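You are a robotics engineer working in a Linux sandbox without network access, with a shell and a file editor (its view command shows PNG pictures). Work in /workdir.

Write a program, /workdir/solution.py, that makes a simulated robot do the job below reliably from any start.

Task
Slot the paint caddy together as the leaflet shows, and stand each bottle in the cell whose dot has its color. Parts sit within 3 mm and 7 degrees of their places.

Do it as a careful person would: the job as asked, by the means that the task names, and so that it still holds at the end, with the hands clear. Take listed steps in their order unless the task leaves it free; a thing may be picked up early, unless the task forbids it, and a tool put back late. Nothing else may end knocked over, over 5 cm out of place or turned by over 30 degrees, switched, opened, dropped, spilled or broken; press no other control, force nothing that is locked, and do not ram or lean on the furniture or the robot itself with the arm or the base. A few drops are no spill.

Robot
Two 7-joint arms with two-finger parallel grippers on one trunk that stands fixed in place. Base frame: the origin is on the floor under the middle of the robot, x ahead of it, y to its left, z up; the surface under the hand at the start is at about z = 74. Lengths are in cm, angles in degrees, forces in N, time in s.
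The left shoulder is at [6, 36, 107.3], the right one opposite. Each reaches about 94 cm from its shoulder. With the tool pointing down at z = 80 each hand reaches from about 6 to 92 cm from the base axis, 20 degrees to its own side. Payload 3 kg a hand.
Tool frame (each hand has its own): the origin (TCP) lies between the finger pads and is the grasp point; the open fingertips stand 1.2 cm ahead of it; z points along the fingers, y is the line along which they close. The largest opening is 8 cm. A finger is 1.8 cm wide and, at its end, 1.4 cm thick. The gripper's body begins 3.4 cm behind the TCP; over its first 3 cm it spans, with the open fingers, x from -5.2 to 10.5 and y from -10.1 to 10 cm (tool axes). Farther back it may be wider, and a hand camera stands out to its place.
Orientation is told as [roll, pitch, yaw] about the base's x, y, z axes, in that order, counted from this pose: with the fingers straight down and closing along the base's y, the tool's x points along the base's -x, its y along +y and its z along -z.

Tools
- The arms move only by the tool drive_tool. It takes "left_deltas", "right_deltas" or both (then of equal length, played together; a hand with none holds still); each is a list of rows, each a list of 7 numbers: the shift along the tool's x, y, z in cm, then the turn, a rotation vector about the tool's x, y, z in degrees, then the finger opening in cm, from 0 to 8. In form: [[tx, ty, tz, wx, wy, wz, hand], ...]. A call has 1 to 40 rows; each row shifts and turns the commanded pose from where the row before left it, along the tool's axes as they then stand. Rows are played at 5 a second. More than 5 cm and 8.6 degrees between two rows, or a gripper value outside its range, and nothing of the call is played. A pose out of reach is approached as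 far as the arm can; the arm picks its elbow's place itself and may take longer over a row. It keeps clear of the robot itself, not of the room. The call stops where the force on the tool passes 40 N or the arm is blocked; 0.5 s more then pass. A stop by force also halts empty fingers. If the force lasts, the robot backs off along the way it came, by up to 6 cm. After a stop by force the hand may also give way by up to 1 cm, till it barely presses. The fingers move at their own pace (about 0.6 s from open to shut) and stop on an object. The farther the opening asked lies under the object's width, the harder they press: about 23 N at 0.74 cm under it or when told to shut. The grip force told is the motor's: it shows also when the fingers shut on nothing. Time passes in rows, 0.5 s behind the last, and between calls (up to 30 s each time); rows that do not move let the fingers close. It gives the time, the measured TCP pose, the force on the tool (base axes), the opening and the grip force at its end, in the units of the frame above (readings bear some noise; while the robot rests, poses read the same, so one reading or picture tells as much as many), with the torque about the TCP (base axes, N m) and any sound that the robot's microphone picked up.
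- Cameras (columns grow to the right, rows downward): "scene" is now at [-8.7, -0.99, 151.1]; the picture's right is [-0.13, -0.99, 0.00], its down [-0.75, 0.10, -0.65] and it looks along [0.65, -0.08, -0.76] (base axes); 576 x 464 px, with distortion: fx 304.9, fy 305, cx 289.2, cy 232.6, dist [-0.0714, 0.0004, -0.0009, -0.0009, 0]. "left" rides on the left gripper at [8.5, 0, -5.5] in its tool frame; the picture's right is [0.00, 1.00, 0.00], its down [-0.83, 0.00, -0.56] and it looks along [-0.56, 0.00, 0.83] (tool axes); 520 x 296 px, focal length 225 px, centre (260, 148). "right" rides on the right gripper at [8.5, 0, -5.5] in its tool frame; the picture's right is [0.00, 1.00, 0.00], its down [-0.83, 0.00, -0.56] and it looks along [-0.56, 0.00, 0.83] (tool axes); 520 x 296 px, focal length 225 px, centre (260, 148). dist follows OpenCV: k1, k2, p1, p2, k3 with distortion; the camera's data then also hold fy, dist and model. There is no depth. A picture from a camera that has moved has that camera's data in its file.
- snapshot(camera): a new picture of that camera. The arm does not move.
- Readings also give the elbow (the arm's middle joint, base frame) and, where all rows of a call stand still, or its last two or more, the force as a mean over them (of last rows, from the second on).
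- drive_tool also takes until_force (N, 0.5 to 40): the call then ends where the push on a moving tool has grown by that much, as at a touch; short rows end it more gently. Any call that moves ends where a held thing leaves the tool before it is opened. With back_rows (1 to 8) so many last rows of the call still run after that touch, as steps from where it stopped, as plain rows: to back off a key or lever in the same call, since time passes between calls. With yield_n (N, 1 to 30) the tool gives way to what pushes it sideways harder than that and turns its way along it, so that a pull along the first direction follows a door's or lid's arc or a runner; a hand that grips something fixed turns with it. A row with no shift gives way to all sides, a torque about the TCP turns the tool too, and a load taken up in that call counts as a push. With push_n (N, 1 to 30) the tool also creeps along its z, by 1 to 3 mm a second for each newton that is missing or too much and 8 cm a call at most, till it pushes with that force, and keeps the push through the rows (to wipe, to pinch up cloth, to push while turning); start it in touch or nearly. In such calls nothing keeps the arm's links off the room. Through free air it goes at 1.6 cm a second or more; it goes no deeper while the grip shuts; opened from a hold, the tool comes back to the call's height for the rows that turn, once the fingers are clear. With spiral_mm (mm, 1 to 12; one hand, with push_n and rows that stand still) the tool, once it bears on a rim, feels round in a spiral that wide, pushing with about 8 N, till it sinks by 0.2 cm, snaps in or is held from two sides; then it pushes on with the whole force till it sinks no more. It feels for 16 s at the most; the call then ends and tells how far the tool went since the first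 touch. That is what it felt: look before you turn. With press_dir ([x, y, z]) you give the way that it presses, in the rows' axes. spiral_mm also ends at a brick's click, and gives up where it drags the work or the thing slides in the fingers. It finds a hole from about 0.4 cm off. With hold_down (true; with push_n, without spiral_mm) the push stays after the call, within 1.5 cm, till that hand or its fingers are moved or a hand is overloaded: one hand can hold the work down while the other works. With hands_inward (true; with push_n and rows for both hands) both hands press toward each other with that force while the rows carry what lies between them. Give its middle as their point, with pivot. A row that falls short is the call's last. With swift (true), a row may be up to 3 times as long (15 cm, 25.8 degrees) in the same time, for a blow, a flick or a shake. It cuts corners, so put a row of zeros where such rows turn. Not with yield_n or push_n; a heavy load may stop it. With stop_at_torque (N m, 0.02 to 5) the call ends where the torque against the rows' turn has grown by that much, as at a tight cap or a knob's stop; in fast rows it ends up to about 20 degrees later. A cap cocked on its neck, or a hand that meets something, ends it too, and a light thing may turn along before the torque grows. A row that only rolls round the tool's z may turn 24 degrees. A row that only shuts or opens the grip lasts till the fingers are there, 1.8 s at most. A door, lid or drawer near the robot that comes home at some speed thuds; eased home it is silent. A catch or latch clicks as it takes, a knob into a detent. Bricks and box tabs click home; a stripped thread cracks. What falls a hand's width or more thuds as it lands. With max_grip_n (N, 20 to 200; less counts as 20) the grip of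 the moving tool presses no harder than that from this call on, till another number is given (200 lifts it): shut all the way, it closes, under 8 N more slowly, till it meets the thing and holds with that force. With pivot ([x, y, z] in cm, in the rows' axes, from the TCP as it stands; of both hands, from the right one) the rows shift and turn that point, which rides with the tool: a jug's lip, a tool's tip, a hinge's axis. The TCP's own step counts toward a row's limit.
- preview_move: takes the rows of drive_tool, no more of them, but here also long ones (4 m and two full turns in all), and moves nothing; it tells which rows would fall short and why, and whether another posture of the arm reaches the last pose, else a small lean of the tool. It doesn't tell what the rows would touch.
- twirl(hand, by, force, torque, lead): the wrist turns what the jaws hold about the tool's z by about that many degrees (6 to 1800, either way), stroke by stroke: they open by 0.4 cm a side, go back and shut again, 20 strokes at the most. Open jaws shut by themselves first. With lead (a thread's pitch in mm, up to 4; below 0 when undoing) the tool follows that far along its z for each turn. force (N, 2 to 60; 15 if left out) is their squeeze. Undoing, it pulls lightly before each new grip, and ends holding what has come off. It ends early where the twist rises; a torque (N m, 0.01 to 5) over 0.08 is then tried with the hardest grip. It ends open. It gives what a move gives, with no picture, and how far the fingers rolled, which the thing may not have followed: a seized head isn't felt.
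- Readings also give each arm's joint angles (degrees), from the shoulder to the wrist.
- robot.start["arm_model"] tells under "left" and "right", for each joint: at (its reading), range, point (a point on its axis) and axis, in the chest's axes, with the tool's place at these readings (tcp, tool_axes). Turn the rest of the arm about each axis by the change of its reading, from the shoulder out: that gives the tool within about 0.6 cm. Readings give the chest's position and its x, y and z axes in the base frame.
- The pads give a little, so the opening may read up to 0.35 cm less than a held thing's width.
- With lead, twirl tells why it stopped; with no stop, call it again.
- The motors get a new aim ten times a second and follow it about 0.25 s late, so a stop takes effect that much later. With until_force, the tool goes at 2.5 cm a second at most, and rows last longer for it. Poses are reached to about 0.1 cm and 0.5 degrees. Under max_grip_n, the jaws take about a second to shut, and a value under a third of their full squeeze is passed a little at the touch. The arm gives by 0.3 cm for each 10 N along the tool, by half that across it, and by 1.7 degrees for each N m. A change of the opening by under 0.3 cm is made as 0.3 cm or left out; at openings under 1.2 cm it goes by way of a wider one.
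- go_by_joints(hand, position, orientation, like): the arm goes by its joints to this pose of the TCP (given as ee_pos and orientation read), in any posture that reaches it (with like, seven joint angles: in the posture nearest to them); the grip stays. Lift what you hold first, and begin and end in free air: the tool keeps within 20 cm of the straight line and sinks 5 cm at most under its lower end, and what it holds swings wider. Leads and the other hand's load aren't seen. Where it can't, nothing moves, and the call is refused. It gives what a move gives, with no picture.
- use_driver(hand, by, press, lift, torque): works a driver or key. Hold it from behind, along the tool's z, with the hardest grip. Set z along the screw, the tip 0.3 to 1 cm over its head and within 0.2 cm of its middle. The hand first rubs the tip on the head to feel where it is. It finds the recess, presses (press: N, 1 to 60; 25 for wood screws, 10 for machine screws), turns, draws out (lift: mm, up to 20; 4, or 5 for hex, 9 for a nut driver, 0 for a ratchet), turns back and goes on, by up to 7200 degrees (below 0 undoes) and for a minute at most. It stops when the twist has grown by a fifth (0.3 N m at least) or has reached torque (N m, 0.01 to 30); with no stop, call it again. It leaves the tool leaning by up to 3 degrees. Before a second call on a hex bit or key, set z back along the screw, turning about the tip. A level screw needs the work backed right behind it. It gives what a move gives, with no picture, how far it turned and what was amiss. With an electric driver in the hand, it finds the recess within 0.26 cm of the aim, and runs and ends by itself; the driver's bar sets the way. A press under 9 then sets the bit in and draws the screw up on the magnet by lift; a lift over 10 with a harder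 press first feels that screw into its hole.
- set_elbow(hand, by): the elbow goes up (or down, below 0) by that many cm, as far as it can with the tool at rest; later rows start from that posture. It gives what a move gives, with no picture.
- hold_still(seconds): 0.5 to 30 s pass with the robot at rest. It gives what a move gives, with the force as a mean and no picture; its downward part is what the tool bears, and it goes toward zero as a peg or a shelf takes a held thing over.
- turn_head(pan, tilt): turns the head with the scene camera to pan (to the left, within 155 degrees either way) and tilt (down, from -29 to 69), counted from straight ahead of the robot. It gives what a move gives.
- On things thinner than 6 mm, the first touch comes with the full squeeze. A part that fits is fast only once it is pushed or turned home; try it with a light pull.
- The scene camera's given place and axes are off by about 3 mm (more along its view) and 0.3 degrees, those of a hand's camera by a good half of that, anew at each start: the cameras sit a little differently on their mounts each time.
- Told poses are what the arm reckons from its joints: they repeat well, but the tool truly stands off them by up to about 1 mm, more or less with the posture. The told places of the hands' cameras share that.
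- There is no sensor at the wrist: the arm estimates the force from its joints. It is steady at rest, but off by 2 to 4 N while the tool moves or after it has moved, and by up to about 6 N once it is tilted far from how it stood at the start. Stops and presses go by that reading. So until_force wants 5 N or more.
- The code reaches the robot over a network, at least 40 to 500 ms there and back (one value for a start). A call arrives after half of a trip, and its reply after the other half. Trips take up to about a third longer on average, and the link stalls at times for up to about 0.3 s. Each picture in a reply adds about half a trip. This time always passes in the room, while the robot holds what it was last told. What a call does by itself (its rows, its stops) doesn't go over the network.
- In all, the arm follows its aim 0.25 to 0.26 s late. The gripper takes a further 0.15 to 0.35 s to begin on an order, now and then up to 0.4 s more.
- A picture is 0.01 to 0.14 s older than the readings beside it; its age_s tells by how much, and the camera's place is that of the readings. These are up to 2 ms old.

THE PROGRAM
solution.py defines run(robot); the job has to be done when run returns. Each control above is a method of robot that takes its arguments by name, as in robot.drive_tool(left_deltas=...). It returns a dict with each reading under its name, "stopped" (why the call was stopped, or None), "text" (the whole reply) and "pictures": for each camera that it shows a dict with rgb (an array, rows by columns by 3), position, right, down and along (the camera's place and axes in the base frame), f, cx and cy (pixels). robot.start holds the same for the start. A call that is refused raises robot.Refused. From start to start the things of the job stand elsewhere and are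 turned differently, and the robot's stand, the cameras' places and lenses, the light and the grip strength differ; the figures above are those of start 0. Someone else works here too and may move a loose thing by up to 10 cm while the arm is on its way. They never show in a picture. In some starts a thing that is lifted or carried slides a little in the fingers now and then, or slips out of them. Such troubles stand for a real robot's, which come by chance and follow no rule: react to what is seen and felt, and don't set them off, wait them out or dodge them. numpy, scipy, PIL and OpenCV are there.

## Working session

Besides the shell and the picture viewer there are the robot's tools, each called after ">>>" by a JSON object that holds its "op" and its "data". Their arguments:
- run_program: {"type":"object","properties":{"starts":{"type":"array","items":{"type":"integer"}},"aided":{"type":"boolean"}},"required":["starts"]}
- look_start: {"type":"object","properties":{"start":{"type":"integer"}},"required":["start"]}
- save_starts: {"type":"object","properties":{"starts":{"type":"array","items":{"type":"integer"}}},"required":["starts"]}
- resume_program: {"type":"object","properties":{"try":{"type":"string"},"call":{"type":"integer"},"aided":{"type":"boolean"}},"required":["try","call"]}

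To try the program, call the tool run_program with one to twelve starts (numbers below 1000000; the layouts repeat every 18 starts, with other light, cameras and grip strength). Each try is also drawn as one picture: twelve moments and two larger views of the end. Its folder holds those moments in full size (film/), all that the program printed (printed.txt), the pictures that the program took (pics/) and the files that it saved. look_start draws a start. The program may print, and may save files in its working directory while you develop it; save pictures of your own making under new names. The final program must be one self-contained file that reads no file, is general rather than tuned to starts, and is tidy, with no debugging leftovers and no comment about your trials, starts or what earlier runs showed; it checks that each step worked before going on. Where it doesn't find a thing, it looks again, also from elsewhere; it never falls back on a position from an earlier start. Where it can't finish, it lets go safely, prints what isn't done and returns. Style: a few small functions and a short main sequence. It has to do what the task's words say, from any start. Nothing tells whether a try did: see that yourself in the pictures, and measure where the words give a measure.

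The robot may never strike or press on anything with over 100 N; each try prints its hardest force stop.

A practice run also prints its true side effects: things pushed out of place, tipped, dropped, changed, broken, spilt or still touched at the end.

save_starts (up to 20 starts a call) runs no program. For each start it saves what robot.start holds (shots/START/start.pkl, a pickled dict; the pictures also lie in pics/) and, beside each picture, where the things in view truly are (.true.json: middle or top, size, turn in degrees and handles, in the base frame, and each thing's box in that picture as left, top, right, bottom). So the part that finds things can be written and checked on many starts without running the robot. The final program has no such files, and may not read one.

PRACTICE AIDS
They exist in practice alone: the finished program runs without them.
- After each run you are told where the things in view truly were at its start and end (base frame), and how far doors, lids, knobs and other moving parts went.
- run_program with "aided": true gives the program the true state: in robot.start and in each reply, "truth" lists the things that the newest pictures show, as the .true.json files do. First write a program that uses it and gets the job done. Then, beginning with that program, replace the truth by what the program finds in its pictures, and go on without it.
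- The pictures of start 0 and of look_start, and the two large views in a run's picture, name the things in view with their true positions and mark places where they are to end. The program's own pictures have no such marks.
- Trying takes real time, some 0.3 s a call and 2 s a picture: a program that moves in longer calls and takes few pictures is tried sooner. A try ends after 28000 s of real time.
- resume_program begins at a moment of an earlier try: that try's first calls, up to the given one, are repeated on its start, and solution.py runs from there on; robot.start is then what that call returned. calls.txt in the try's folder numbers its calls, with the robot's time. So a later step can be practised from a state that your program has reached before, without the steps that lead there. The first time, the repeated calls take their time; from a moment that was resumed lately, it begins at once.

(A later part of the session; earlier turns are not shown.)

View /workdir/v/a.png

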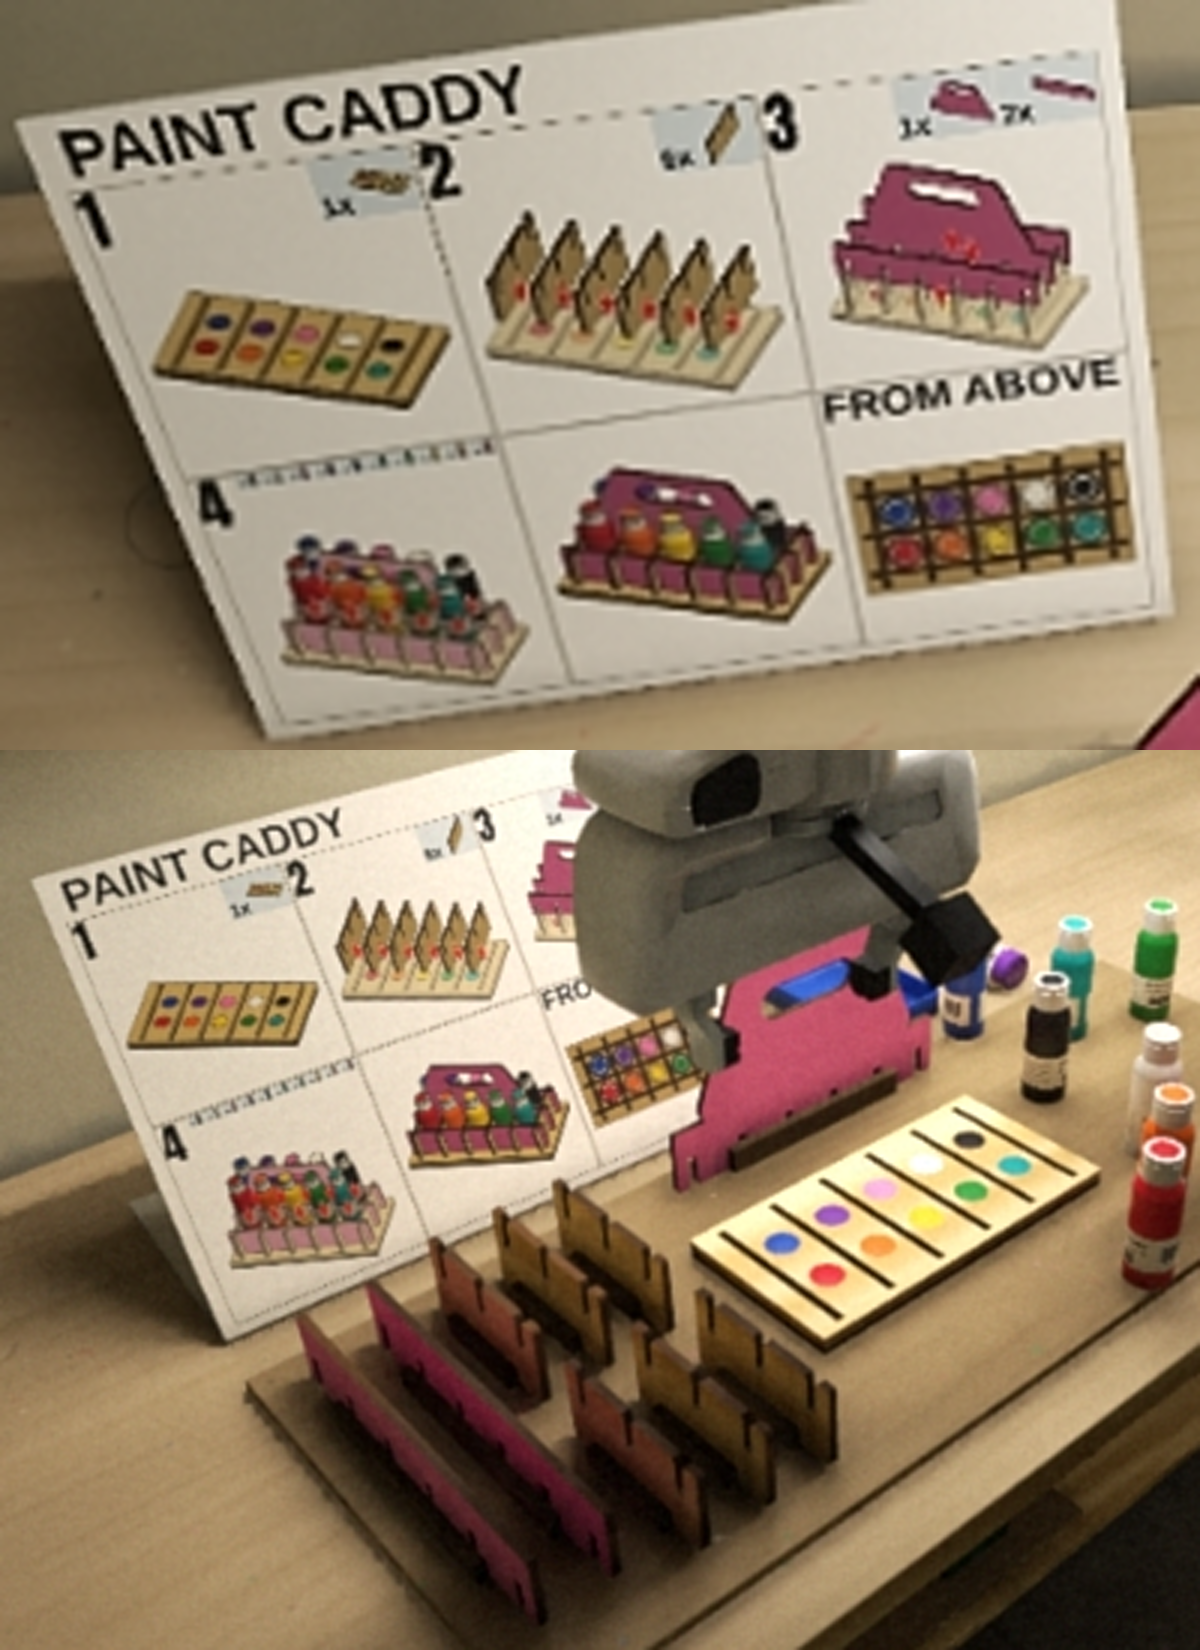

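```bash
cd /workdir; python3 -c "
import cv2, numpy as np
for c in ['left','right']:
    ims=[cv2.imread(f'shots/{i}/pics/000_{c}.png') for i in range(12)]
    cv2.imwrite(f'v/{c}.png',np.vstack([np.hstack(ims[k*3:k*3+3]) for k in range(4)]))
"
```

```text
(no output)
```

View /workdir/v/right.png

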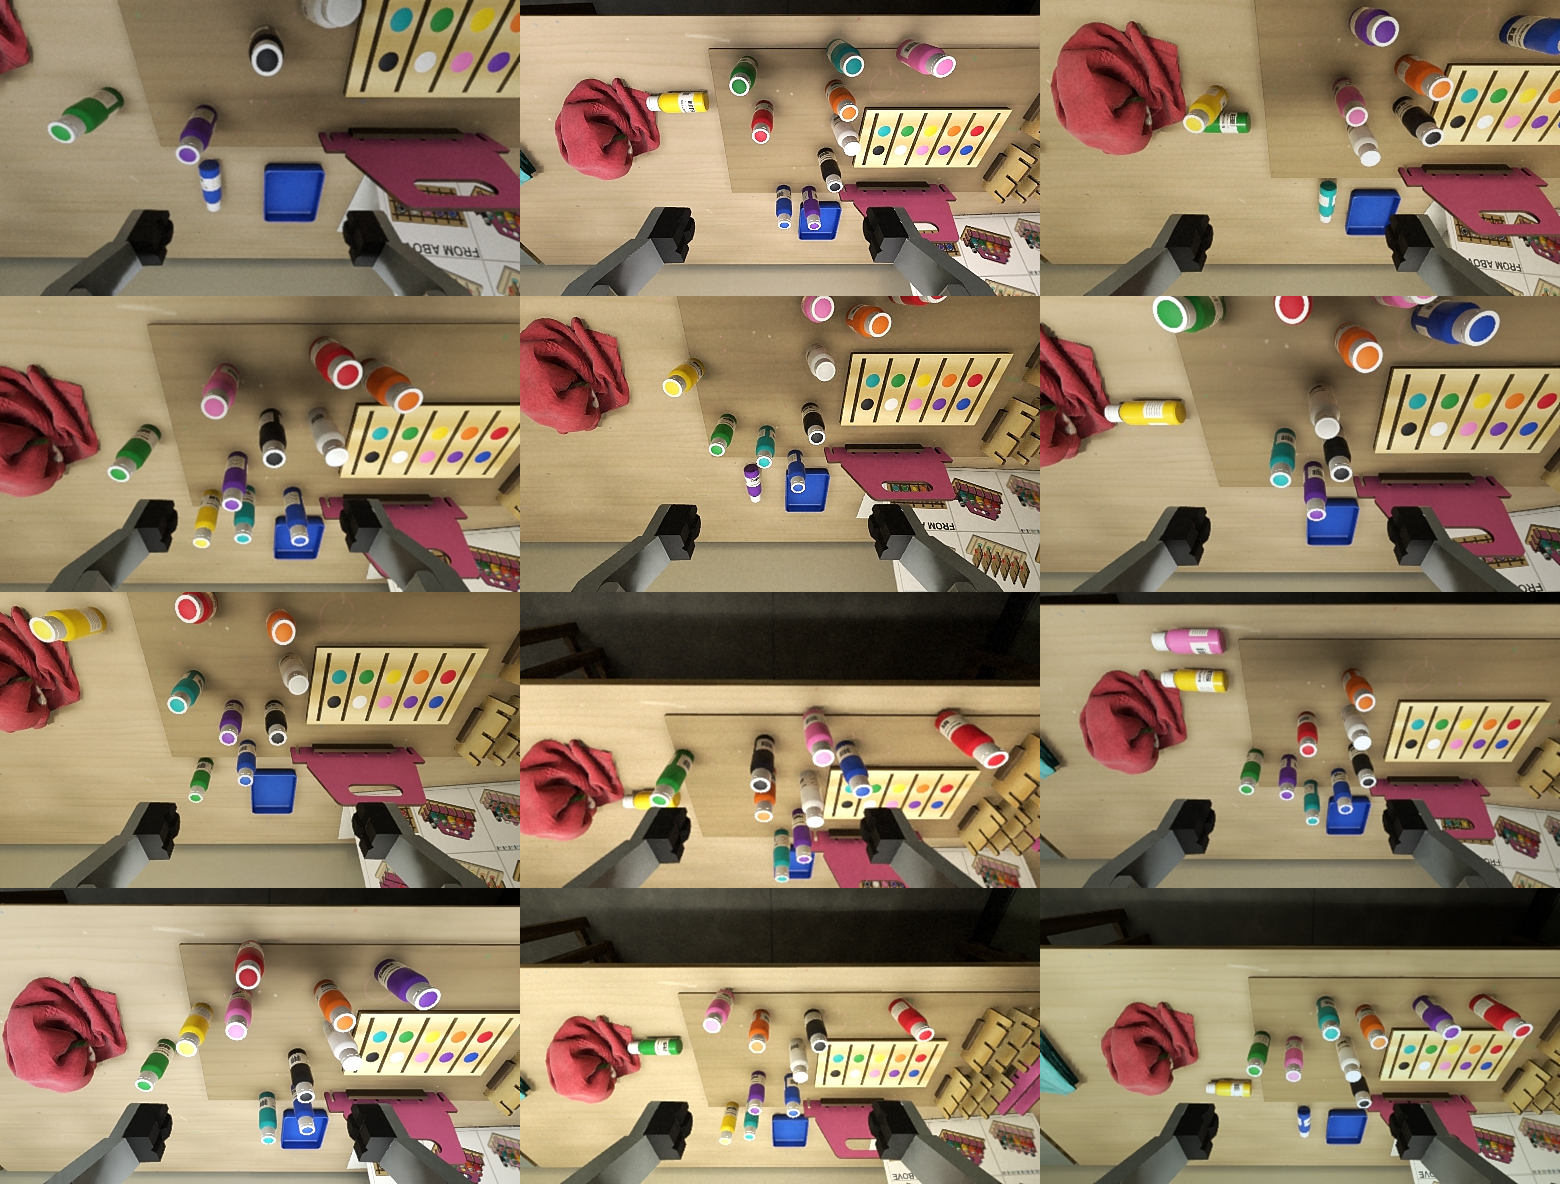

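>>> {"op": "look_start", "data": {"start": 5}}

```text
time: 0.0
left_ee_pos: [56.47, 19.17, 106.92]
left_orientation: [0.0, 0.0, 0.0]
left_force: [0.0, 0.0, 0.0]
left_ft_torque: [0.0, 0.0, 0.0]
left_width: 8.0
left_gripper_force: 0.1
left_joint angles: [13.3, -2.5, 5.0, 121.9, 0.3, 60.6, 18.2]
left_elbow: [12.51, 33.7, 139.21]
right_ee_pos: [52.79, -24.86, 99.74]
right_orientation: [0.0, 0.0, 0.0]
right_force: [0.0, 0.0, 0.0]
right_ft_torque: [0.0, 0.0, 0.0]
right_width: 8.0
right_gripper_force: 0.1
right_joint angles: [8.0, -5.9, 5.4, 137.1, 0.7, 48.7, 12.9]
right_elbow: [10.8, -34.5, 139.61]
chest position: [-0.0, -0.01, 107.32]
chest axes: [[1.0, -0.0002, 0.0], [0.0002, 1.0, 0.0], [0.0, 0.0, 1.0]]
pictures: runs/002_start5/pics/000_scene.png, runs/002_start5/pics/000_right.png, runs/002_start5/pics/000_left.png
```

View /workdir/runs/002_start5/pics/000_scene.png

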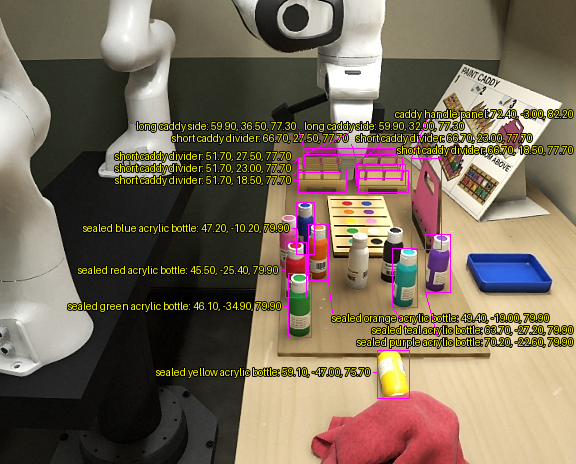

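```bash
cd /workdir; ls -R runs | head -30; python3 -c "
import pickle
for i in range(18):
    d=pickle.load(open(f'shots/{i}/start.pkl','rb'))
    p=d['pictures']['scene']; print(i,p['rgb'].shape,p.get('dist'),p.get('model'),p.get('fy'),p['cx'],p['cy'],[ (d['pictures'][c]['rgb'].shape,d['pictures'][c]['cx']) for c in ('left','right')])
"; which gcc g++ cc; python3 -c "import numba" ; pip list 2>/dev/null | head -60
```

```text
runs:
002_start5

runs/002_start5:
pics

runs/002_start5/pics:
000_left.json
000_left.png
000_right.json
000_right.png
000_scene.json
000_scene.png
0 (464, 576, 3) [-0.0714  0.0004 -0.0009 -0.0009  0.    ] radial 305.0 289.2 232.6 [((296, 520, 3), 260.0), ((296, 520, 3), 260.0)]
1 (464, 576, 3) [-0.0714  0.0004 -0.0009 -0.0009  0.    ] radial 373.8 289.2 232.6 [((296, 520, 3), 260.0), ((296, 520, 3), 260.0)]
2 (464, 576, 3) [-0.0714  0.0004 -0.0009 -0.0009  0.    ] radial 522.8 289.2 232.6 [((296, 520, 3), 260.0), ((296, 520, 3), 260.0)]
3 (464, 576, 3) [-0.0714  0.0004 -0.0009 -0.0009  0.    ] radial 355.6 289.2 232.6 [((296, 520, 3), 260.0), ((296, 520, 3), 260.0)]
4 (464, 576, 3) [-0.0714  0.0004 -0.0009 -0.0009  0.    ] radial 496.2 289.2 232.6 [((296, 520, 3), 260.0), ((296, 520, 3), 260.0)]
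5 (464, 576, 3) [-0.0714  0.0004 -0.0009 -0.0009  0.    ] radial 519.0 289.2 232.6 [((296, 520, 3), 260.0), ((296, 520, 3), 260.0)]
6 (464, 576, 3) [-0.0714  0.0004 -0.0009 -0.0009  0.    ] radial 405.9 289.2 232.6 [((296, 520, 3), 260.0), ((296, 520, 3), 260.0)]
7 (464, 576, 3) [-0.0714  0.0004 -0.0009 -0.0009  0.    ] radial 466.3 289.2 232.6 [((296, 520, 3), 260.0), ((296, 520, 3), 260.0)]
8 (464, 576, 3) [-0.0714  0.0004 -0.0009 -0.0009  0.    ] radial 550.1 289.2 232.6 [((296, 520, 3), 260.0), ((296, 520, 3), 260.0)]
9 (464, 576, 3) [-0.0714  0.0004 -0.0009 -0.0009  0.    ] radial 448.5 289.2 232.6 [((296, 520, 3), 260.0), ((296, 520, 3), 260.0)]
10 (464, 576, 3) [-0.0714  0.0004 -0.0009 -0.0009  0.    ] radial 373.9 289.2 232.6 [((296, 520, 3), 260.0), ((296, 520, 3), 260.0)]
11 (464, 576, 3) [-0.0714  0.0004 -0.0009 -0.0009  0.    ] radial 459.4 289.2 232.6 [((296, 520, 3), 260.0), ((296, 520, 3), 260.0)]
12 (464, 576, 3) [-0.0714  0.0004 -0.0009 -0.0009  0.    ] radial 520.7 289.2 232.6 [((296, 520, 3), 260.0), ((296, 520, 3), 260.0)]
13 (464, 576, 3) [-0.0714  0.0004 -0.0009 -0.0009  0.    ] radial 573.9 289.2 232.6 [((296, 520, 3), 260.0), ((296, 520, 3), 260.0)]
14 (464, 576, 3) [-0.0714  0.0004 -0.0009 -0.0009  0.    ] radial 420.6 289.2 232.6 [((296, 520, 3), 260.0), ((296, 520, 3), 260.0)]
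15 (464, 576, 3) [-0.0714  0.0004 -0.0009 -0.0009  0.    ] radial 499.8 289.2 232.6 [((296, 520, 3), 260.0), ((296, 520, 3), 260.0)]
16 (464, 576, 3) [-0.0714  0.0004 -0.0009 -0.0009  0.    ] radial 561.4 289.2 232.6 [((296, 520, 3), 260.0), ((296, 520, 3), 260.0)]
17 (464, 576, 3) [-0.0714  0.0004 -0.0009 -0.0009  0.    ] radial 498.4 289.2 232.6 [((296, 520, 3), 260.0), ((296, 520, 3), 260.0)]which: no gcc in (/usr/local/sbin:/usr/local/bin:/usr/sbin:/usr/bin:/sbin:/bin)
which: no g++ in (/usr/local/sbin:/usr/local/bin:/usr/sbin:/usr/bin:/sbin:/bin)
which: no cc in (/usr/local/sbin:/usr/local/bin:/usr/sbin:/usr/bin:/sbin:/bin)
Traceback (most recent call last):
  File "<string>", line 1, in <module>
    import numba
ModuleNotFoundError: No module named 'numba'
```

```bash
mkdir -p /workdir/dev; cd /workdir; cat > dev/base.py <<'EOF'
import pickle, time
import numpy as np, cv2
from scipy.spatial.transform import Rotation as Rot
DOWN = np.diag([-1.0, 1.0, -1.0])
def rpy(r, p, y):
    return Rot.from_euler('xyz', [r, p, y], degrees=True).as_matrix() @ DOWN
class Arm:
    def __init__(s, robot, side):
        s.robot, s.side = robot, side
        s.take(robot.start); s.p, s.R = s.mp.copy(), s.mR.copy(); s.w = 8.0 if s.width > 7.9 else s.width
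    def take(s, r):
        s.r = r
        s.mp = np.array(r[s.side + '_ee_pos']); s.mR = rpy(*r[s.side + '_orientation'])
        s.width = r[s.side + '_width']; s.force = np.array(r[s.side + '_force'])
    def rows(s, p, R, w, step, turn):
        rv = Rot.from_matrix(s.R.T @ R).as_rotvec()
        n = int(max(1, np.ceil(np.linalg.norm(p - s.p) / step), np.ceil(np.degrees(np.linalg.norm(rv)) / turn)))
        out = []
        for i in range(n):
            Ri = s.R @ Rot.from_rotvec(rv * i / n).as_matrix()
            out.append([*(Ri.T @ (p - s.p) / n), *np.degrees(rv / n), w])
        return [[float(v) for v in r] for r in out]
    def go(s, p=None, R=None, w=None, step=4.0, turn=8.0, **kw):
        p = s.p if p is None else np.array(p, float); R = s.R if R is None else R
        s.w = s.w if w is None else w
        rows = s.rows(p, R, s.w, step, turn)
        for k in range(0, len(rows), 40):
            r = s.robot.drive_tool(**{s.side + '_deltas': rows[k:k + 40]}, **kw)
            s.take(r)
        s.p, s.R = p, R
        if r['stopped']: s.p, s.R = s.mp.copy(), s.mR.copy()
        print(s.side, 'go', np.round(p, 2), 'err', np.round(s.mp - p, 2), np.round(np.degrees(Rot.from_matrix(s.mR @ R.T).as_rotvec()), 2), 'F', s.force, 'w', s.width, 'stop', r['stopped'], 't', r['time'])
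        return r
LOG = []
def snap(robot, cam, tag):
    r = robot.snapshot(camera=cam)
    LOG.append((tag, r))
    pickle.dump([(t, dict(q)) for t, q in LOG], open('log.pkl', 'wb'))
    return r
def aim(eye, target, yaw=0.0):
    """tool pose that puts the hand camera at eye, looking at target"""
    eye, target = np.array(eye, float), np.array(target, float)
    al = (target - eye) / np.linalg.norm(target - eye)
    right = np.array([-np.sin(np.radians(yaw)), np.cos(np.radians(yaw)), 0])
    right -= al * (right @ al); right /= np.linalg.norm(right)
    dn = np.cross(al, right)
    C = np.array([[0, 1, 0], [-0.8268, 0, -0.5625], [-0.5625, 0, 0.8268]]).T
    R = np.column_stack([right, dn, al]) @ C.T
    R = Rot.from_matrix(R).as_matrix()
    return eye - R @ [8.5, 0, -5.5], R
EOF
cat > dev/e1.py <<'EOF'
def run(robot):
    L, Rr = Arm(robot, 'left'), Arm(robot, 'right')
    t0=time.time()
    r = Rr.go([50, -35, 106]); print(r['text']); print(r.keys(), r['pictures'].keys())
    L.go([62, 14, 104], rpy(0, -30, 0)); snap(robot, 'left', 'leaflet')
    L.go([68, 16, 100], rpy(0, -30, 0)); snap(robot, 'left', 'leaflet2')
    L.go([50, 22, 100], rpy(0, 0, 0))
    L.go([47, 23, 88], rpy(0, 0, 0)); snap(robot, 'left', 'div')
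    L.go([46.7, 18.5, 84], rpy(0, 0, 0)); snap(robot, 'left', 'div2')
    L.go([50, 10, 95], rpy(0, 0, 0))
    L.go([54, -3, 95], rpy(0, 0, 0)); snap(robot, 'left', 'base')
    L.go([58, -3, 95], rpy(0, -30, 0)); snap(robot, 'left', 'handle')
    L.go([54, 5, 97], rpy(0, 0, 0))
    L.go([54, 5, 92], rpy(0, 0, 90));
    L.go([54, 12, 85], rpy(0, 0, 90)); snap(robot, 'left', 'divside')
    L.go([54, 12, 98], rpy(0, 0, 90))
    L.go([54, 36, 98], rpy(0, 0, 0))
    L.go([54, 42, 98], rpy(0, 0, -90))
    L.go([54.9, 42, 84], rpy(0, 0, -90)); snap(robot, 'left', 'sideside')
    L.go([54, 42, 98], rpy(0, 0, -90))
    r=L.go([54, 30, 104], rpy(0, 0, 0))
    print(robot.preview_move(left_deltas=[[-40,0,0,0,0,0,8]])['text'])
    print(time.time()-t0)
EOF
cat dev/base.py dev/e1.py > solution.py
```

```text
(no output)
```

>>> {"op": "run_program", "data": {"starts": [0]}}

```text
start 0: the program ran to its end; ended at 36 s after 27 calls; force stops 0; side effects: none; picture: runs/003_start0/film.png
truly, at the start (base frame, cm): short caddy divider middle [46.7, 18.5, 77.7], turned 0.0 degrees; short caddy divider middle [61.7, 18.5, 77.7], turned 0.0 degrees; short caddy divider middle [46.7, 23.0, 77.7], turned 0.0 degrees; short caddy divider middle [61.7, 23.0, 77.7], turned 0.0 degrees; short caddy divider middle [46.7, 27.5, 77.7], turned 0.0 degrees; short caddy divider middle [61.7, 27.5, 77.7], turned 0.0 degrees; long caddy side middle [54.9, 32.0, 77.3], turned 0.0 degrees; long caddy side middle [54.9, 36.5, 77.3], turned 0.0 degrees; caddy handle panel middle [67.4, -3.0, 82.2], turned -90.0 degrees; sealed red acrylic bottle middle [42.7, -32.4, 79.9], turned 81.0 degrees; sealed orange acrylic bottle middle [44.4, -19.0, 79.9], turned -86.0 degrees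; sealed yellow acrylic bottle middle [45.8, -46.1, 79.0], turned -1.0 degrees; sealed green acrylic bottle middle [62.1, -45.3, 79.0], turned -7.0 degrees; sealed teal acrylic bottle middle [38.3, -39.6, 79.9], turned 95.0 degrees; sealed blue acrylic bottle middle [77.8, -32.7, 75.7], turned -91.0 degrees; sealed purple acrylic bottle middle [64.3, -32.0, 79.9], turned 13.0 degrees
truly, at the end (base frame, cm): short caddy divider middle [46.7, 18.5, 77.7], turned 0.0 degrees; short caddy divider middle [61.7, 18.5, 77.7], turned 0.0 degrees; short caddy divider middle [46.7, 23.0, 77.7], turned 0.0 degrees; short caddy divider middle [61.7, 23.0, 77.7], turned 0.0 degrees; short caddy divider middle [46.7, 27.5, 77.7], turned 0.0 degrees; short caddy divider middle [61.7, 27.5, 77.7], turned 0.0 degrees; long caddy side middle [54.9, 32.0, 77.3], turned 0.0 degrees; long caddy side middle [54.9, 36.5, 77.3], turned 0.0 degrees; caddy handle panel middle [67.4, -3.0, 82.2], turned -90.0 degrees; sealed red acrylic bottle middle [42.7, -32.4, 79.9], turned 81.0 degrees; sealed orange acrylic bottle middle [44.4, -19.0, 79.9], turned -86.0 degrees; sealed yellow acrylic bottle middle [45.8, -46.1, 79.0], turned -1.0 degrees; sealed green acrylic bottle middle [62.1, -45.3, 79.0], turned -7.0 degrees; sealed teal acrylic bottle middle [38.3, -39.6, 79.9], turned 95.0 degrees; sealed blue acrylic bottle middle [77.8, -32.7, 75.7], turned -91.0 degrees; sealed purple acrylic bottle middle [64.3, -32.0, 79.9], turned 13.0 degrees
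 0.0, -0.0002], [0.0, 1.0, -0.0001], [0.0002, 0.0001, 1.0]]
head pan, tilt: [-7.3, 49.4]
dict_keys(['stopped', 'text', 'time', 'left_ee_pos', 'left_orientation', 'left_force', 'left_ft_torque', 'left_width', 'left_gripper_force', 'left_joint angles', 'left_elbow', 'right_ee_pos', 'right_orientation', 'right_force', 'right_ft_torque', 'right_width', 'right_gripper_force', 'right_joint angles', 'right_elbow', "right joints allow a turn about the tool's z of", 'chest position', 'chest axes', 'head pan, tilt', 'pictures']) dict_keys([])
left go [ 62.  14. 104.] err [-0.03 -0.01  0.08] [-0.09  0.1  -0.05] F [-2.3  0.5  1. ] w 8.0 stop None t 3.1
left go [ 68.  16. 100.] err [-0.06 -0.05  0.02] [-0.17  0.1  -0.2 ] F [-1.5  1.2  0.5] w 8.0 stop None t 4.6
left go [ 50.  22. 100.] err [-0.01 -0.04  0.04] [-0.2 -0.4 -0.1] F [-1.5 -0.8  0.2] w 8.0 stop None t 6.6
left go [47. 23. 88.] err [-0.01  0.02 -0.01] [ 0.  -0.1  0. ] F [-1.2 -1.1  0.3] w 8.0 stop None t 8.1
left go [46.7 18.5 84. ] err [-0.05 -0.08  0.  ] [ 0.1 -0.1  0. ] F [-1.3 -0.1  0. ] w 8.0 stop None t 9.6
left go [50. 10. 95.] err [-0.06 -0.03  0.01] [ 0.  -0.1  0. ] F [-0.1 -0.2  1.2] w 8.0 stop None t 11.4
left go [54. -3. 95.] err [ 0.01  0.   -0.07] [0.1 0.  0. ] F [-1.6 -0.2  0.1] w 8.0 stop None t 12.9
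left go [58. -3. 95.] err [-0.02  0.05  0.05] [-0.09  0.   -0.15] F [-2.3  1.   1.4] w 8.0 stop None t 14.7
left go [54.  5. 97.] err [0.   0.01 0.  ] [-0.4 -0.4 -0.2] F [-1.1 -0.3  0.6] w 8.0 stop None t 16.6
left go [54.  5. 92.] err [-0.05  0.03 -0.06] [0.  0.  0.4] F [-1.3 -1.3  0.5] w 8.0 stop None t 19.8
left go [54. 12. 85.] err [-0.07  0.   -0.01] [0.  0.  0.1] F [-2.2 -2.8  0.4] w 8.0 stop None t 21.1
left go [54. 12. 98.] err [-0.05  0.06 -0.03] [ 0.1 -0.1  0.2] F [-1.3  2.6  1.1] w 8.0 stop None t 22.9
left go [54. 36. 98.] err [-0.04  0.08  0.  ] [-0.1  0.1 -0.1] F [-0.9 -0.1 -1.2] w 8.0 stop None t 26.0
left go [54. 42. 98.] err [ 0.06  0.03 -0.09] [-0.2  0.2 -0. ] F [-0.4 -1.9  0.9] w 8.0 stop None t 29.1
left go [54.9 42.  84. ] err [-0.08  0.04 -0.03] [-0.2  0.2  0.3] F [ 1.1 -1.4  2.4] w 8.0 stop None t 30.6
left go [54. 42. 98.] err [-0.02  0.02 -0.08] [-0.1 -0.   0.2] F [-1.2  0.4 -0.5] w 8.0 stop None t 32.5
left go [ 54.  30. 104.] err [-0.03 -0.02 -0.05] [-0.1 -0.   0.3] F [-0.8  0.4 -0.2] w 8.0 stop None t 35.7
left hand would fall short: row 1 (row 1: the arm is stretched; short by 9.7 cm and 0.0 degrees; no clear posture reaches the last pose from here)
15.843595504760742
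```

```bash
cd /workdir; ls -R runs/003_start0 | head -60; head -c 1200 runs/003_start0/printed.txt; head -5 runs/003_start0/calls.txt | cut -c1-200
```

```text
runs/003_start0:
calls.txt
film
film.png
log.pkl
pics
printed.txt
solution.py

runs/003_start0/film:
00_0s.png
01_7s.png
02_7s.png
03_13s.png
04_13s.png
05_20s.png
06_20s.png
07_26s.png
08_26s.png
09_33s.png
10_33s.png
11_36s.png

runs/003_start0/pics:
000_left.json
000_left.png
000_right.json
000_right.png
000_scene.json
000_scene.png
003_left.json
003_left.png
005_left.json
005_left.png
009_left.json
009_left.png
011_left.json
011_left.png
015_left.json
015_left.png
017_left.json
017_left.png
022_left.json
022_left.png
028_left.json
028_left.png
right go [ 50. -35. 106.] err [-0.01 -0.06  0.01] [ 0.1 -0.1  0.1] F [-0.2  0.3 -0.4] w 8.0 stop None t 1.4
time: 1.4
left_ee_pos: [49.24, 24.69, 108.23]
left_orientation: [0.0, 0.0, 0.0]
left_force: [-2.4, -0.6, 0.3]
left_ft_torque: [0.02, -0.16, -0.01]
left_width: 8.0
left_gripper_force: 0.0
left_joint angles: [7.2, -18.0, 7.0, 136.2, 2.5, 61.7, 12.7]
left_elbow: [3.91, 35.2, 139.9]
right_ee_pos: [49.99, -35.06, 106.01]
right_orientation: [0.1, -0.2, 0.1]
right_force: [-0.2, 0.3, -0.4]
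right_ft_torque: [0.17, 0.06, 0.12]
right_width: 8.0
right_gripper_force: 0.0
right_joint angles: [2.4, -18.0, -1.1, 139.8, -0.2, 58.0, 1.4]
right_elbow: [4.11, -36.21, 139.88]
right joints allow a turn about the tool's z of: [120.0, -220.0]
chest position: [0.04, 0.02, 107.28]
chest axes: [[1.0, 0.0, -0.0002], [0.0, 1.0, -0.0001], [0.0002, 0.0001, 1.0]]
head pan, tilt: [-7.3, 49.4]
dict_keys(['stopped', 'text', 'time', 'left_ee_pos', 'left_orientation', 'left_force', 'left_ft_torque', 'left_width', 'left_gripper_force', 'left_joint angles', 'left_elbow', 'right_ee_pos', 'right_orientation', 'right_force', 'right_ft_torque', 'right_width', 'right_gripper_force', 'right_joint angles', 'right_elbow',1 1.4 s drive_tool
2 3.1 s drive_tool
3 3.4 s snapshot
4 4.6 s drive_tool
5 4.8 s snapshot
```

```bash
cd /workdir; cat > dev/mont.py <<'EOF'
import sys, cv2, numpy as np
out, cols, sc = sys.argv[1], int(sys.argv[2]), float(sys.argv[3])
ims = [cv2.resize(cv2.imread(f), None, fx=sc, fy=sc, interpolation=cv2.INTER_CUBIC if sc>1 else cv2.INTER_AREA) for f in sys.argv[4:]]
for im,f in zip(ims,sys.argv[4:]): cv2.putText(im,f.split('/')[-1][:-4],(2,12),0,0.45,(0,255,0),1)
h, w = max(i.shape[0] for i in ims), max(i.shape[1] for i in ims)
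rows = -(-len(ims) // cols)
M = np.zeros((rows * h, cols * w, 3), np.uint8)
for k, i in enumerate(ims): M[k // cols * h:k // cols * h + i.shape[0], k % cols * w:k % cols * w + i.shape[1]] = i
cv2.imwrite(out, M)
EOF
P=runs/003_start0/pics; python3 dev/mont.py v/a.png 2 1.8 $P/005_left.png $P/009_left.png $P/011_left.png $P/015_left.png $P/017_left.png $P/022_left.png $P/028_left.png $P/003_left.png
```

```text
(no output)
```

View /workdir/v/a.png

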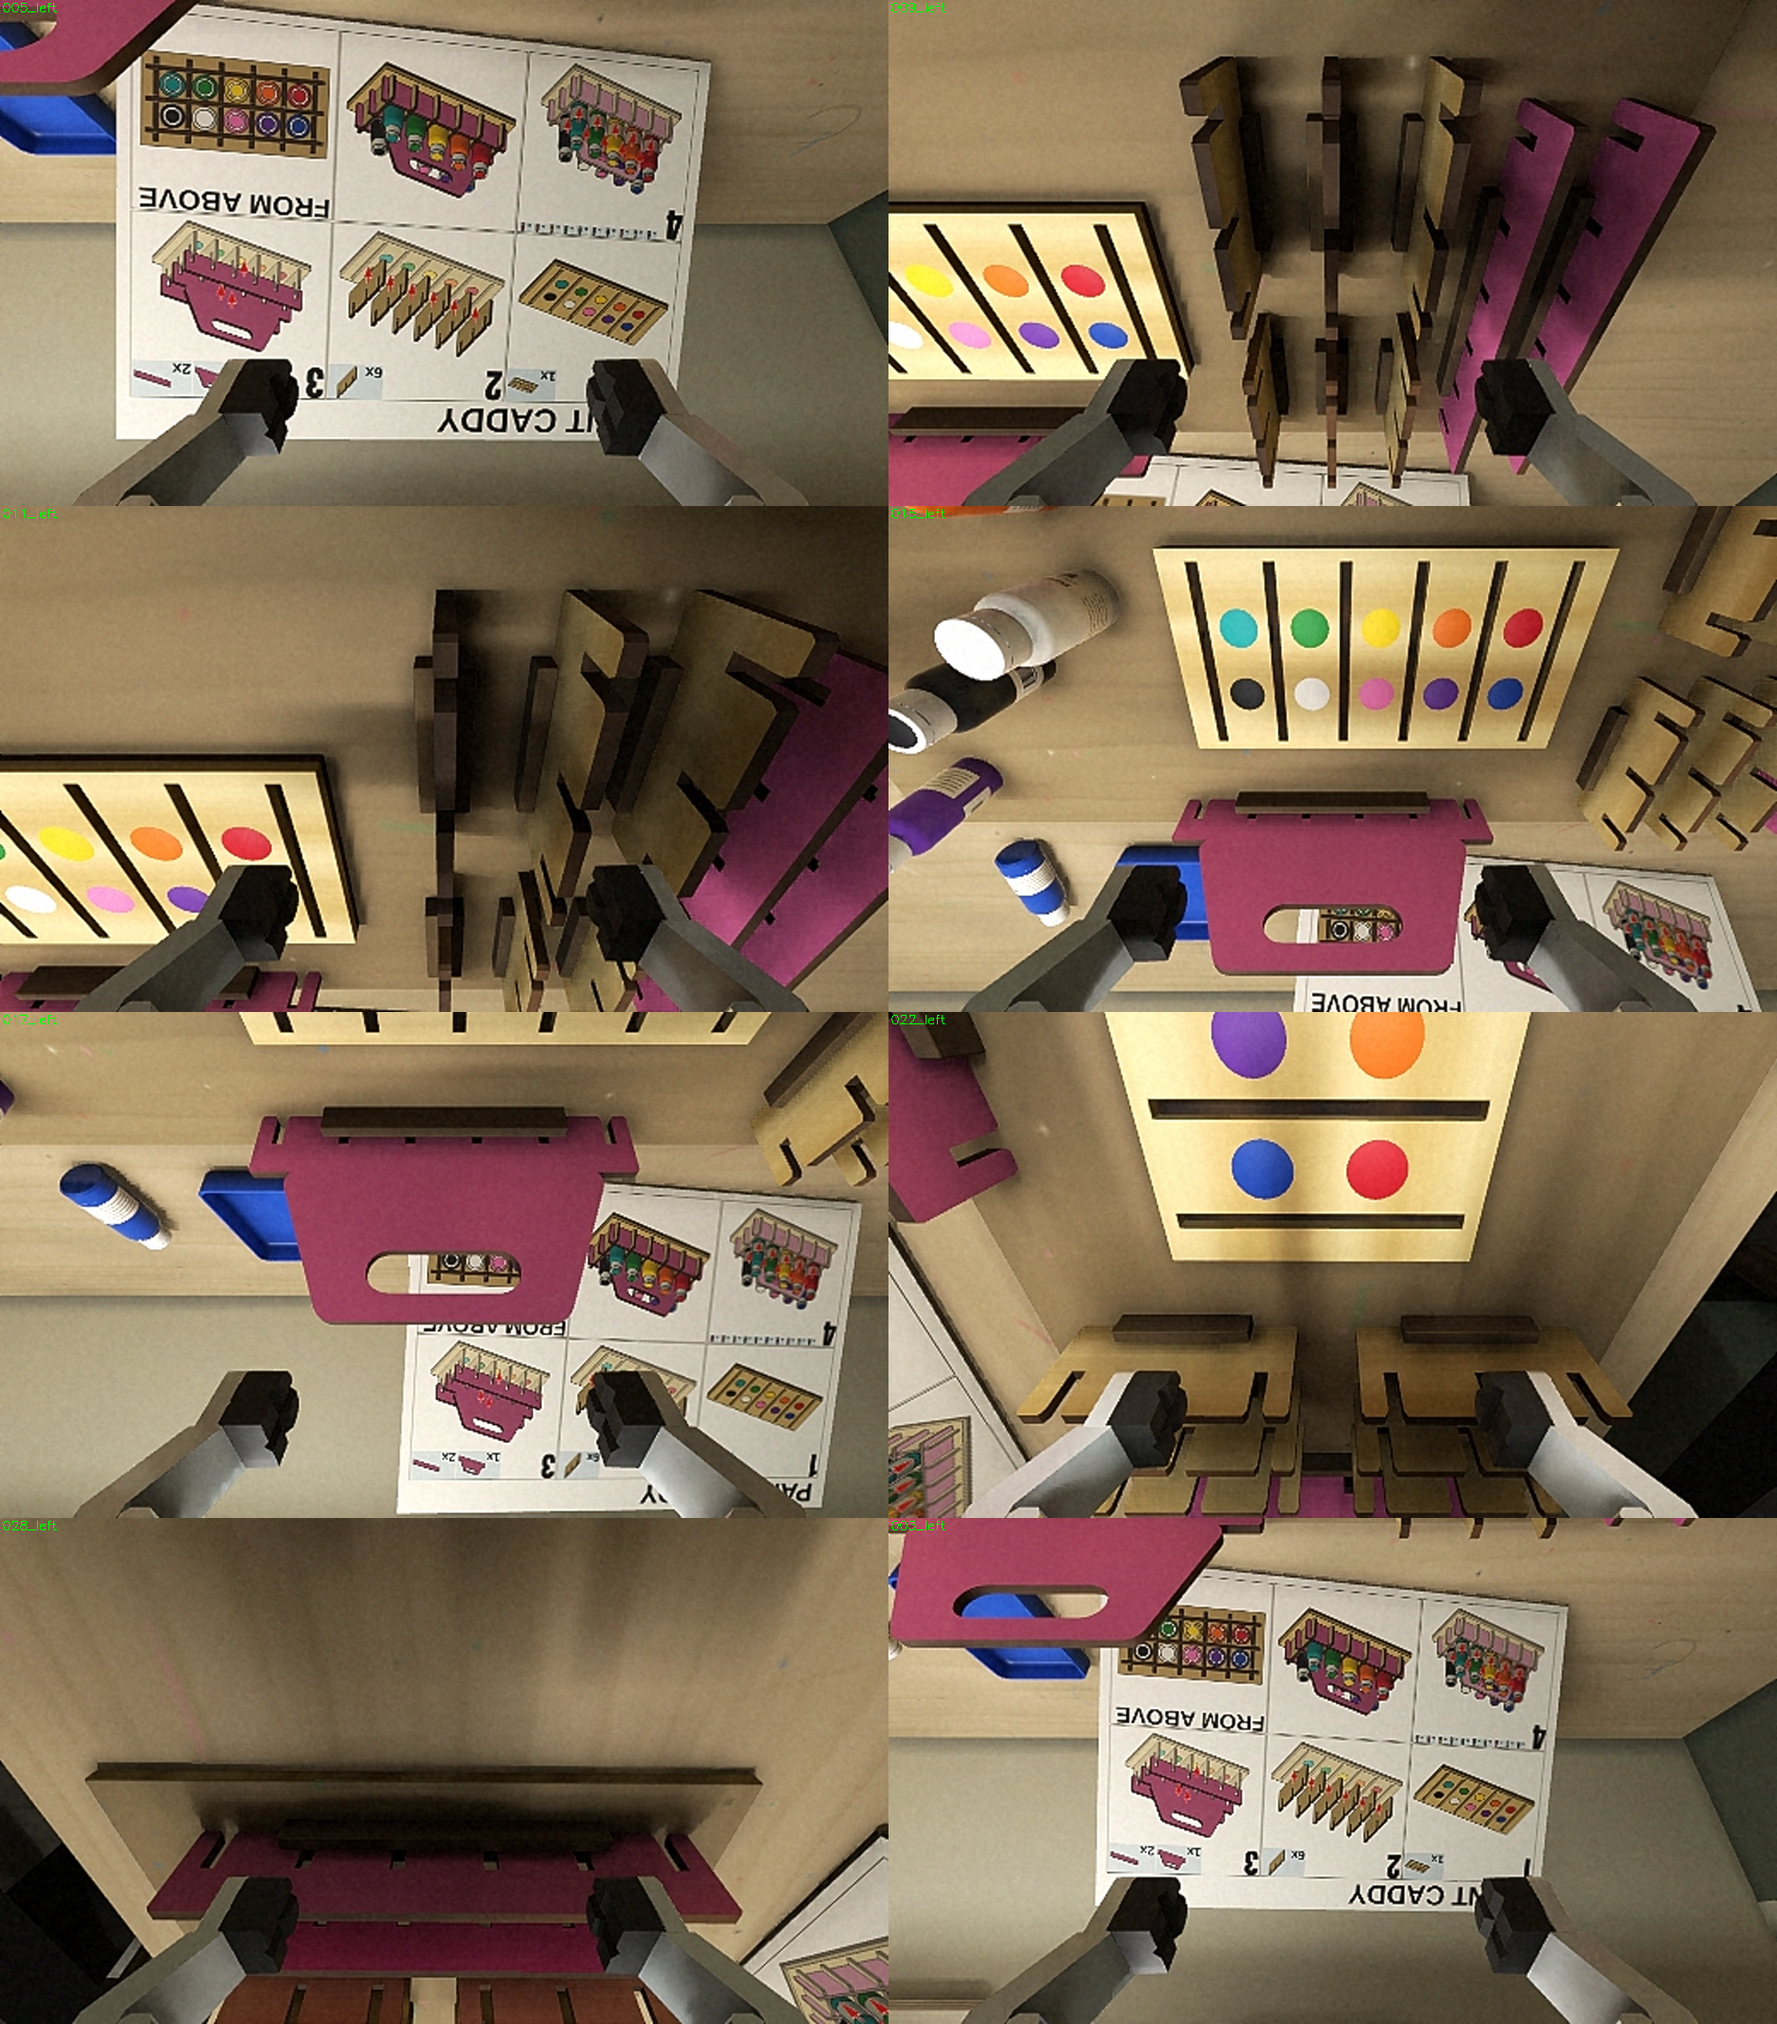

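```bash
cd /workdir; cat > dev/u.py <<'EOF'
import pickle, json, cv2, numpy as np
def load(path):
    d = json.load(open(path + '.json')); d = {k: (np.array(v, float) if isinstance(v, list) else v) for k, v in d.items()}
    d['rgb'] = cv2.imread(path + '.png')[..., ::-1].copy(); return d
def proj(p, X):
    X = np.asarray(X, float) - p['position']
    z = X @ p['along']; x = X @ p['right'] / z; y = X @ p['down'] / z
    if 'dist' in p:
        k1, k2, p1, p2, k3 = p['dist']; r2 = x * x + y * y; g = 1 + k1 * r2 + k2 * r2 ** 2 + k3 * r2 ** 3
        x, y = x * g + 2 * p1 * x * y + p2 * (r2 + 2 * x * x), y * g + p1 * (r2 + 2 * y * y) + 2 * p2 * x * y
    return np.stack([p['cx'] + p['f'] * x, p['cy'] + p.get('fy', p['f']) * y], -1)
def rect(p, o, u, v, ur, vr, s=40, grid=True, gain=1.0):
    a, b = np.meshgrid(np.arange(ur[0], ur[1], 1 / s), np.arange(vr[0], vr[1], 1 / s))
    X = np.array(o, float) + a[..., None] * np.array(u, float) + b[..., None] * np.array(v, float)
    q = proj(p, X).astype(np.float32)
    im = cv2.remap(p['rgb'][..., ::-1].copy(), q[..., 0], q[..., 1], cv2.INTER_CUBIC)
    im = np.clip(im * gain, 0, 255).astype(np.uint8)
    if grid:
        for i in range(int(np.ceil(ur[0])), int(ur[1]) + 1):
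            for j in range(int(np.ceil(vr[0])), int(vr[1]) + 1):
                x, y = int((i - ur[0]) * s), int((j - vr[0]) * s)
                cv2.circle(im, (x, y), 1, (0, 255, 0), -1)
            cv2.putText(im, str(i), (int((i - ur[0]) * s) - 4, 12), 0, 0.4, (255, 255, 0), 1)
        for j in range(int(np.ceil(vr[0])), int(vr[1]) + 1): cv2.putText(im, str(j), (0, int((j - vr[0]) * s) + 4), 0, 0.4, (255, 255, 0), 1)
    return im
def stack(ims, out, horiz=False):
    if horiz:
        h = max(i.shape[0] for i in ims); cv2.imwrite(out, np.hstack([np.pad(i, ((0, h - i.shape[0]), (0, 4), (0, 0))) for i in ims]))
    else:
        w = max(i.shape[1] for i in ims); cv2.imwrite(out, np.vstack([np.pad(i, ((0, 4), (0, w - i.shape[1]), (0, 0))) for i in ims]))
EOF
cat > /tmp/a.py <<'EOF'
import sys; sys.path.insert(0,'dev')
from u import *
P='runs/003_start0/pics/'
a=rect(load(P+'017_left'),[67.1,-3,74.9],[0,1,0],[0,0,-1],(-14,14),(-15.5,1),40)
b=rect(load(P+'022_left'),[54.2,18.2,74.9],[1,0,0],[0,0,-1],(-14,14),(-7,1),40,gain=1.5)
c=rect(load(P+'028_left'),[54.9,36.8,74.9],[1,0,0],[0,0,-1],(-14,14),(-6,1),40,gain=2)
d=rect(load(P+'015_left'),[54.9,-3,75.7],[0,1,0],[1,0,0],(-14,14),(-8,8),40)
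stack([a,b,c,d],'v/a.png')
EOF
python3 /tmp/a.py
```

```text
(no output)
```

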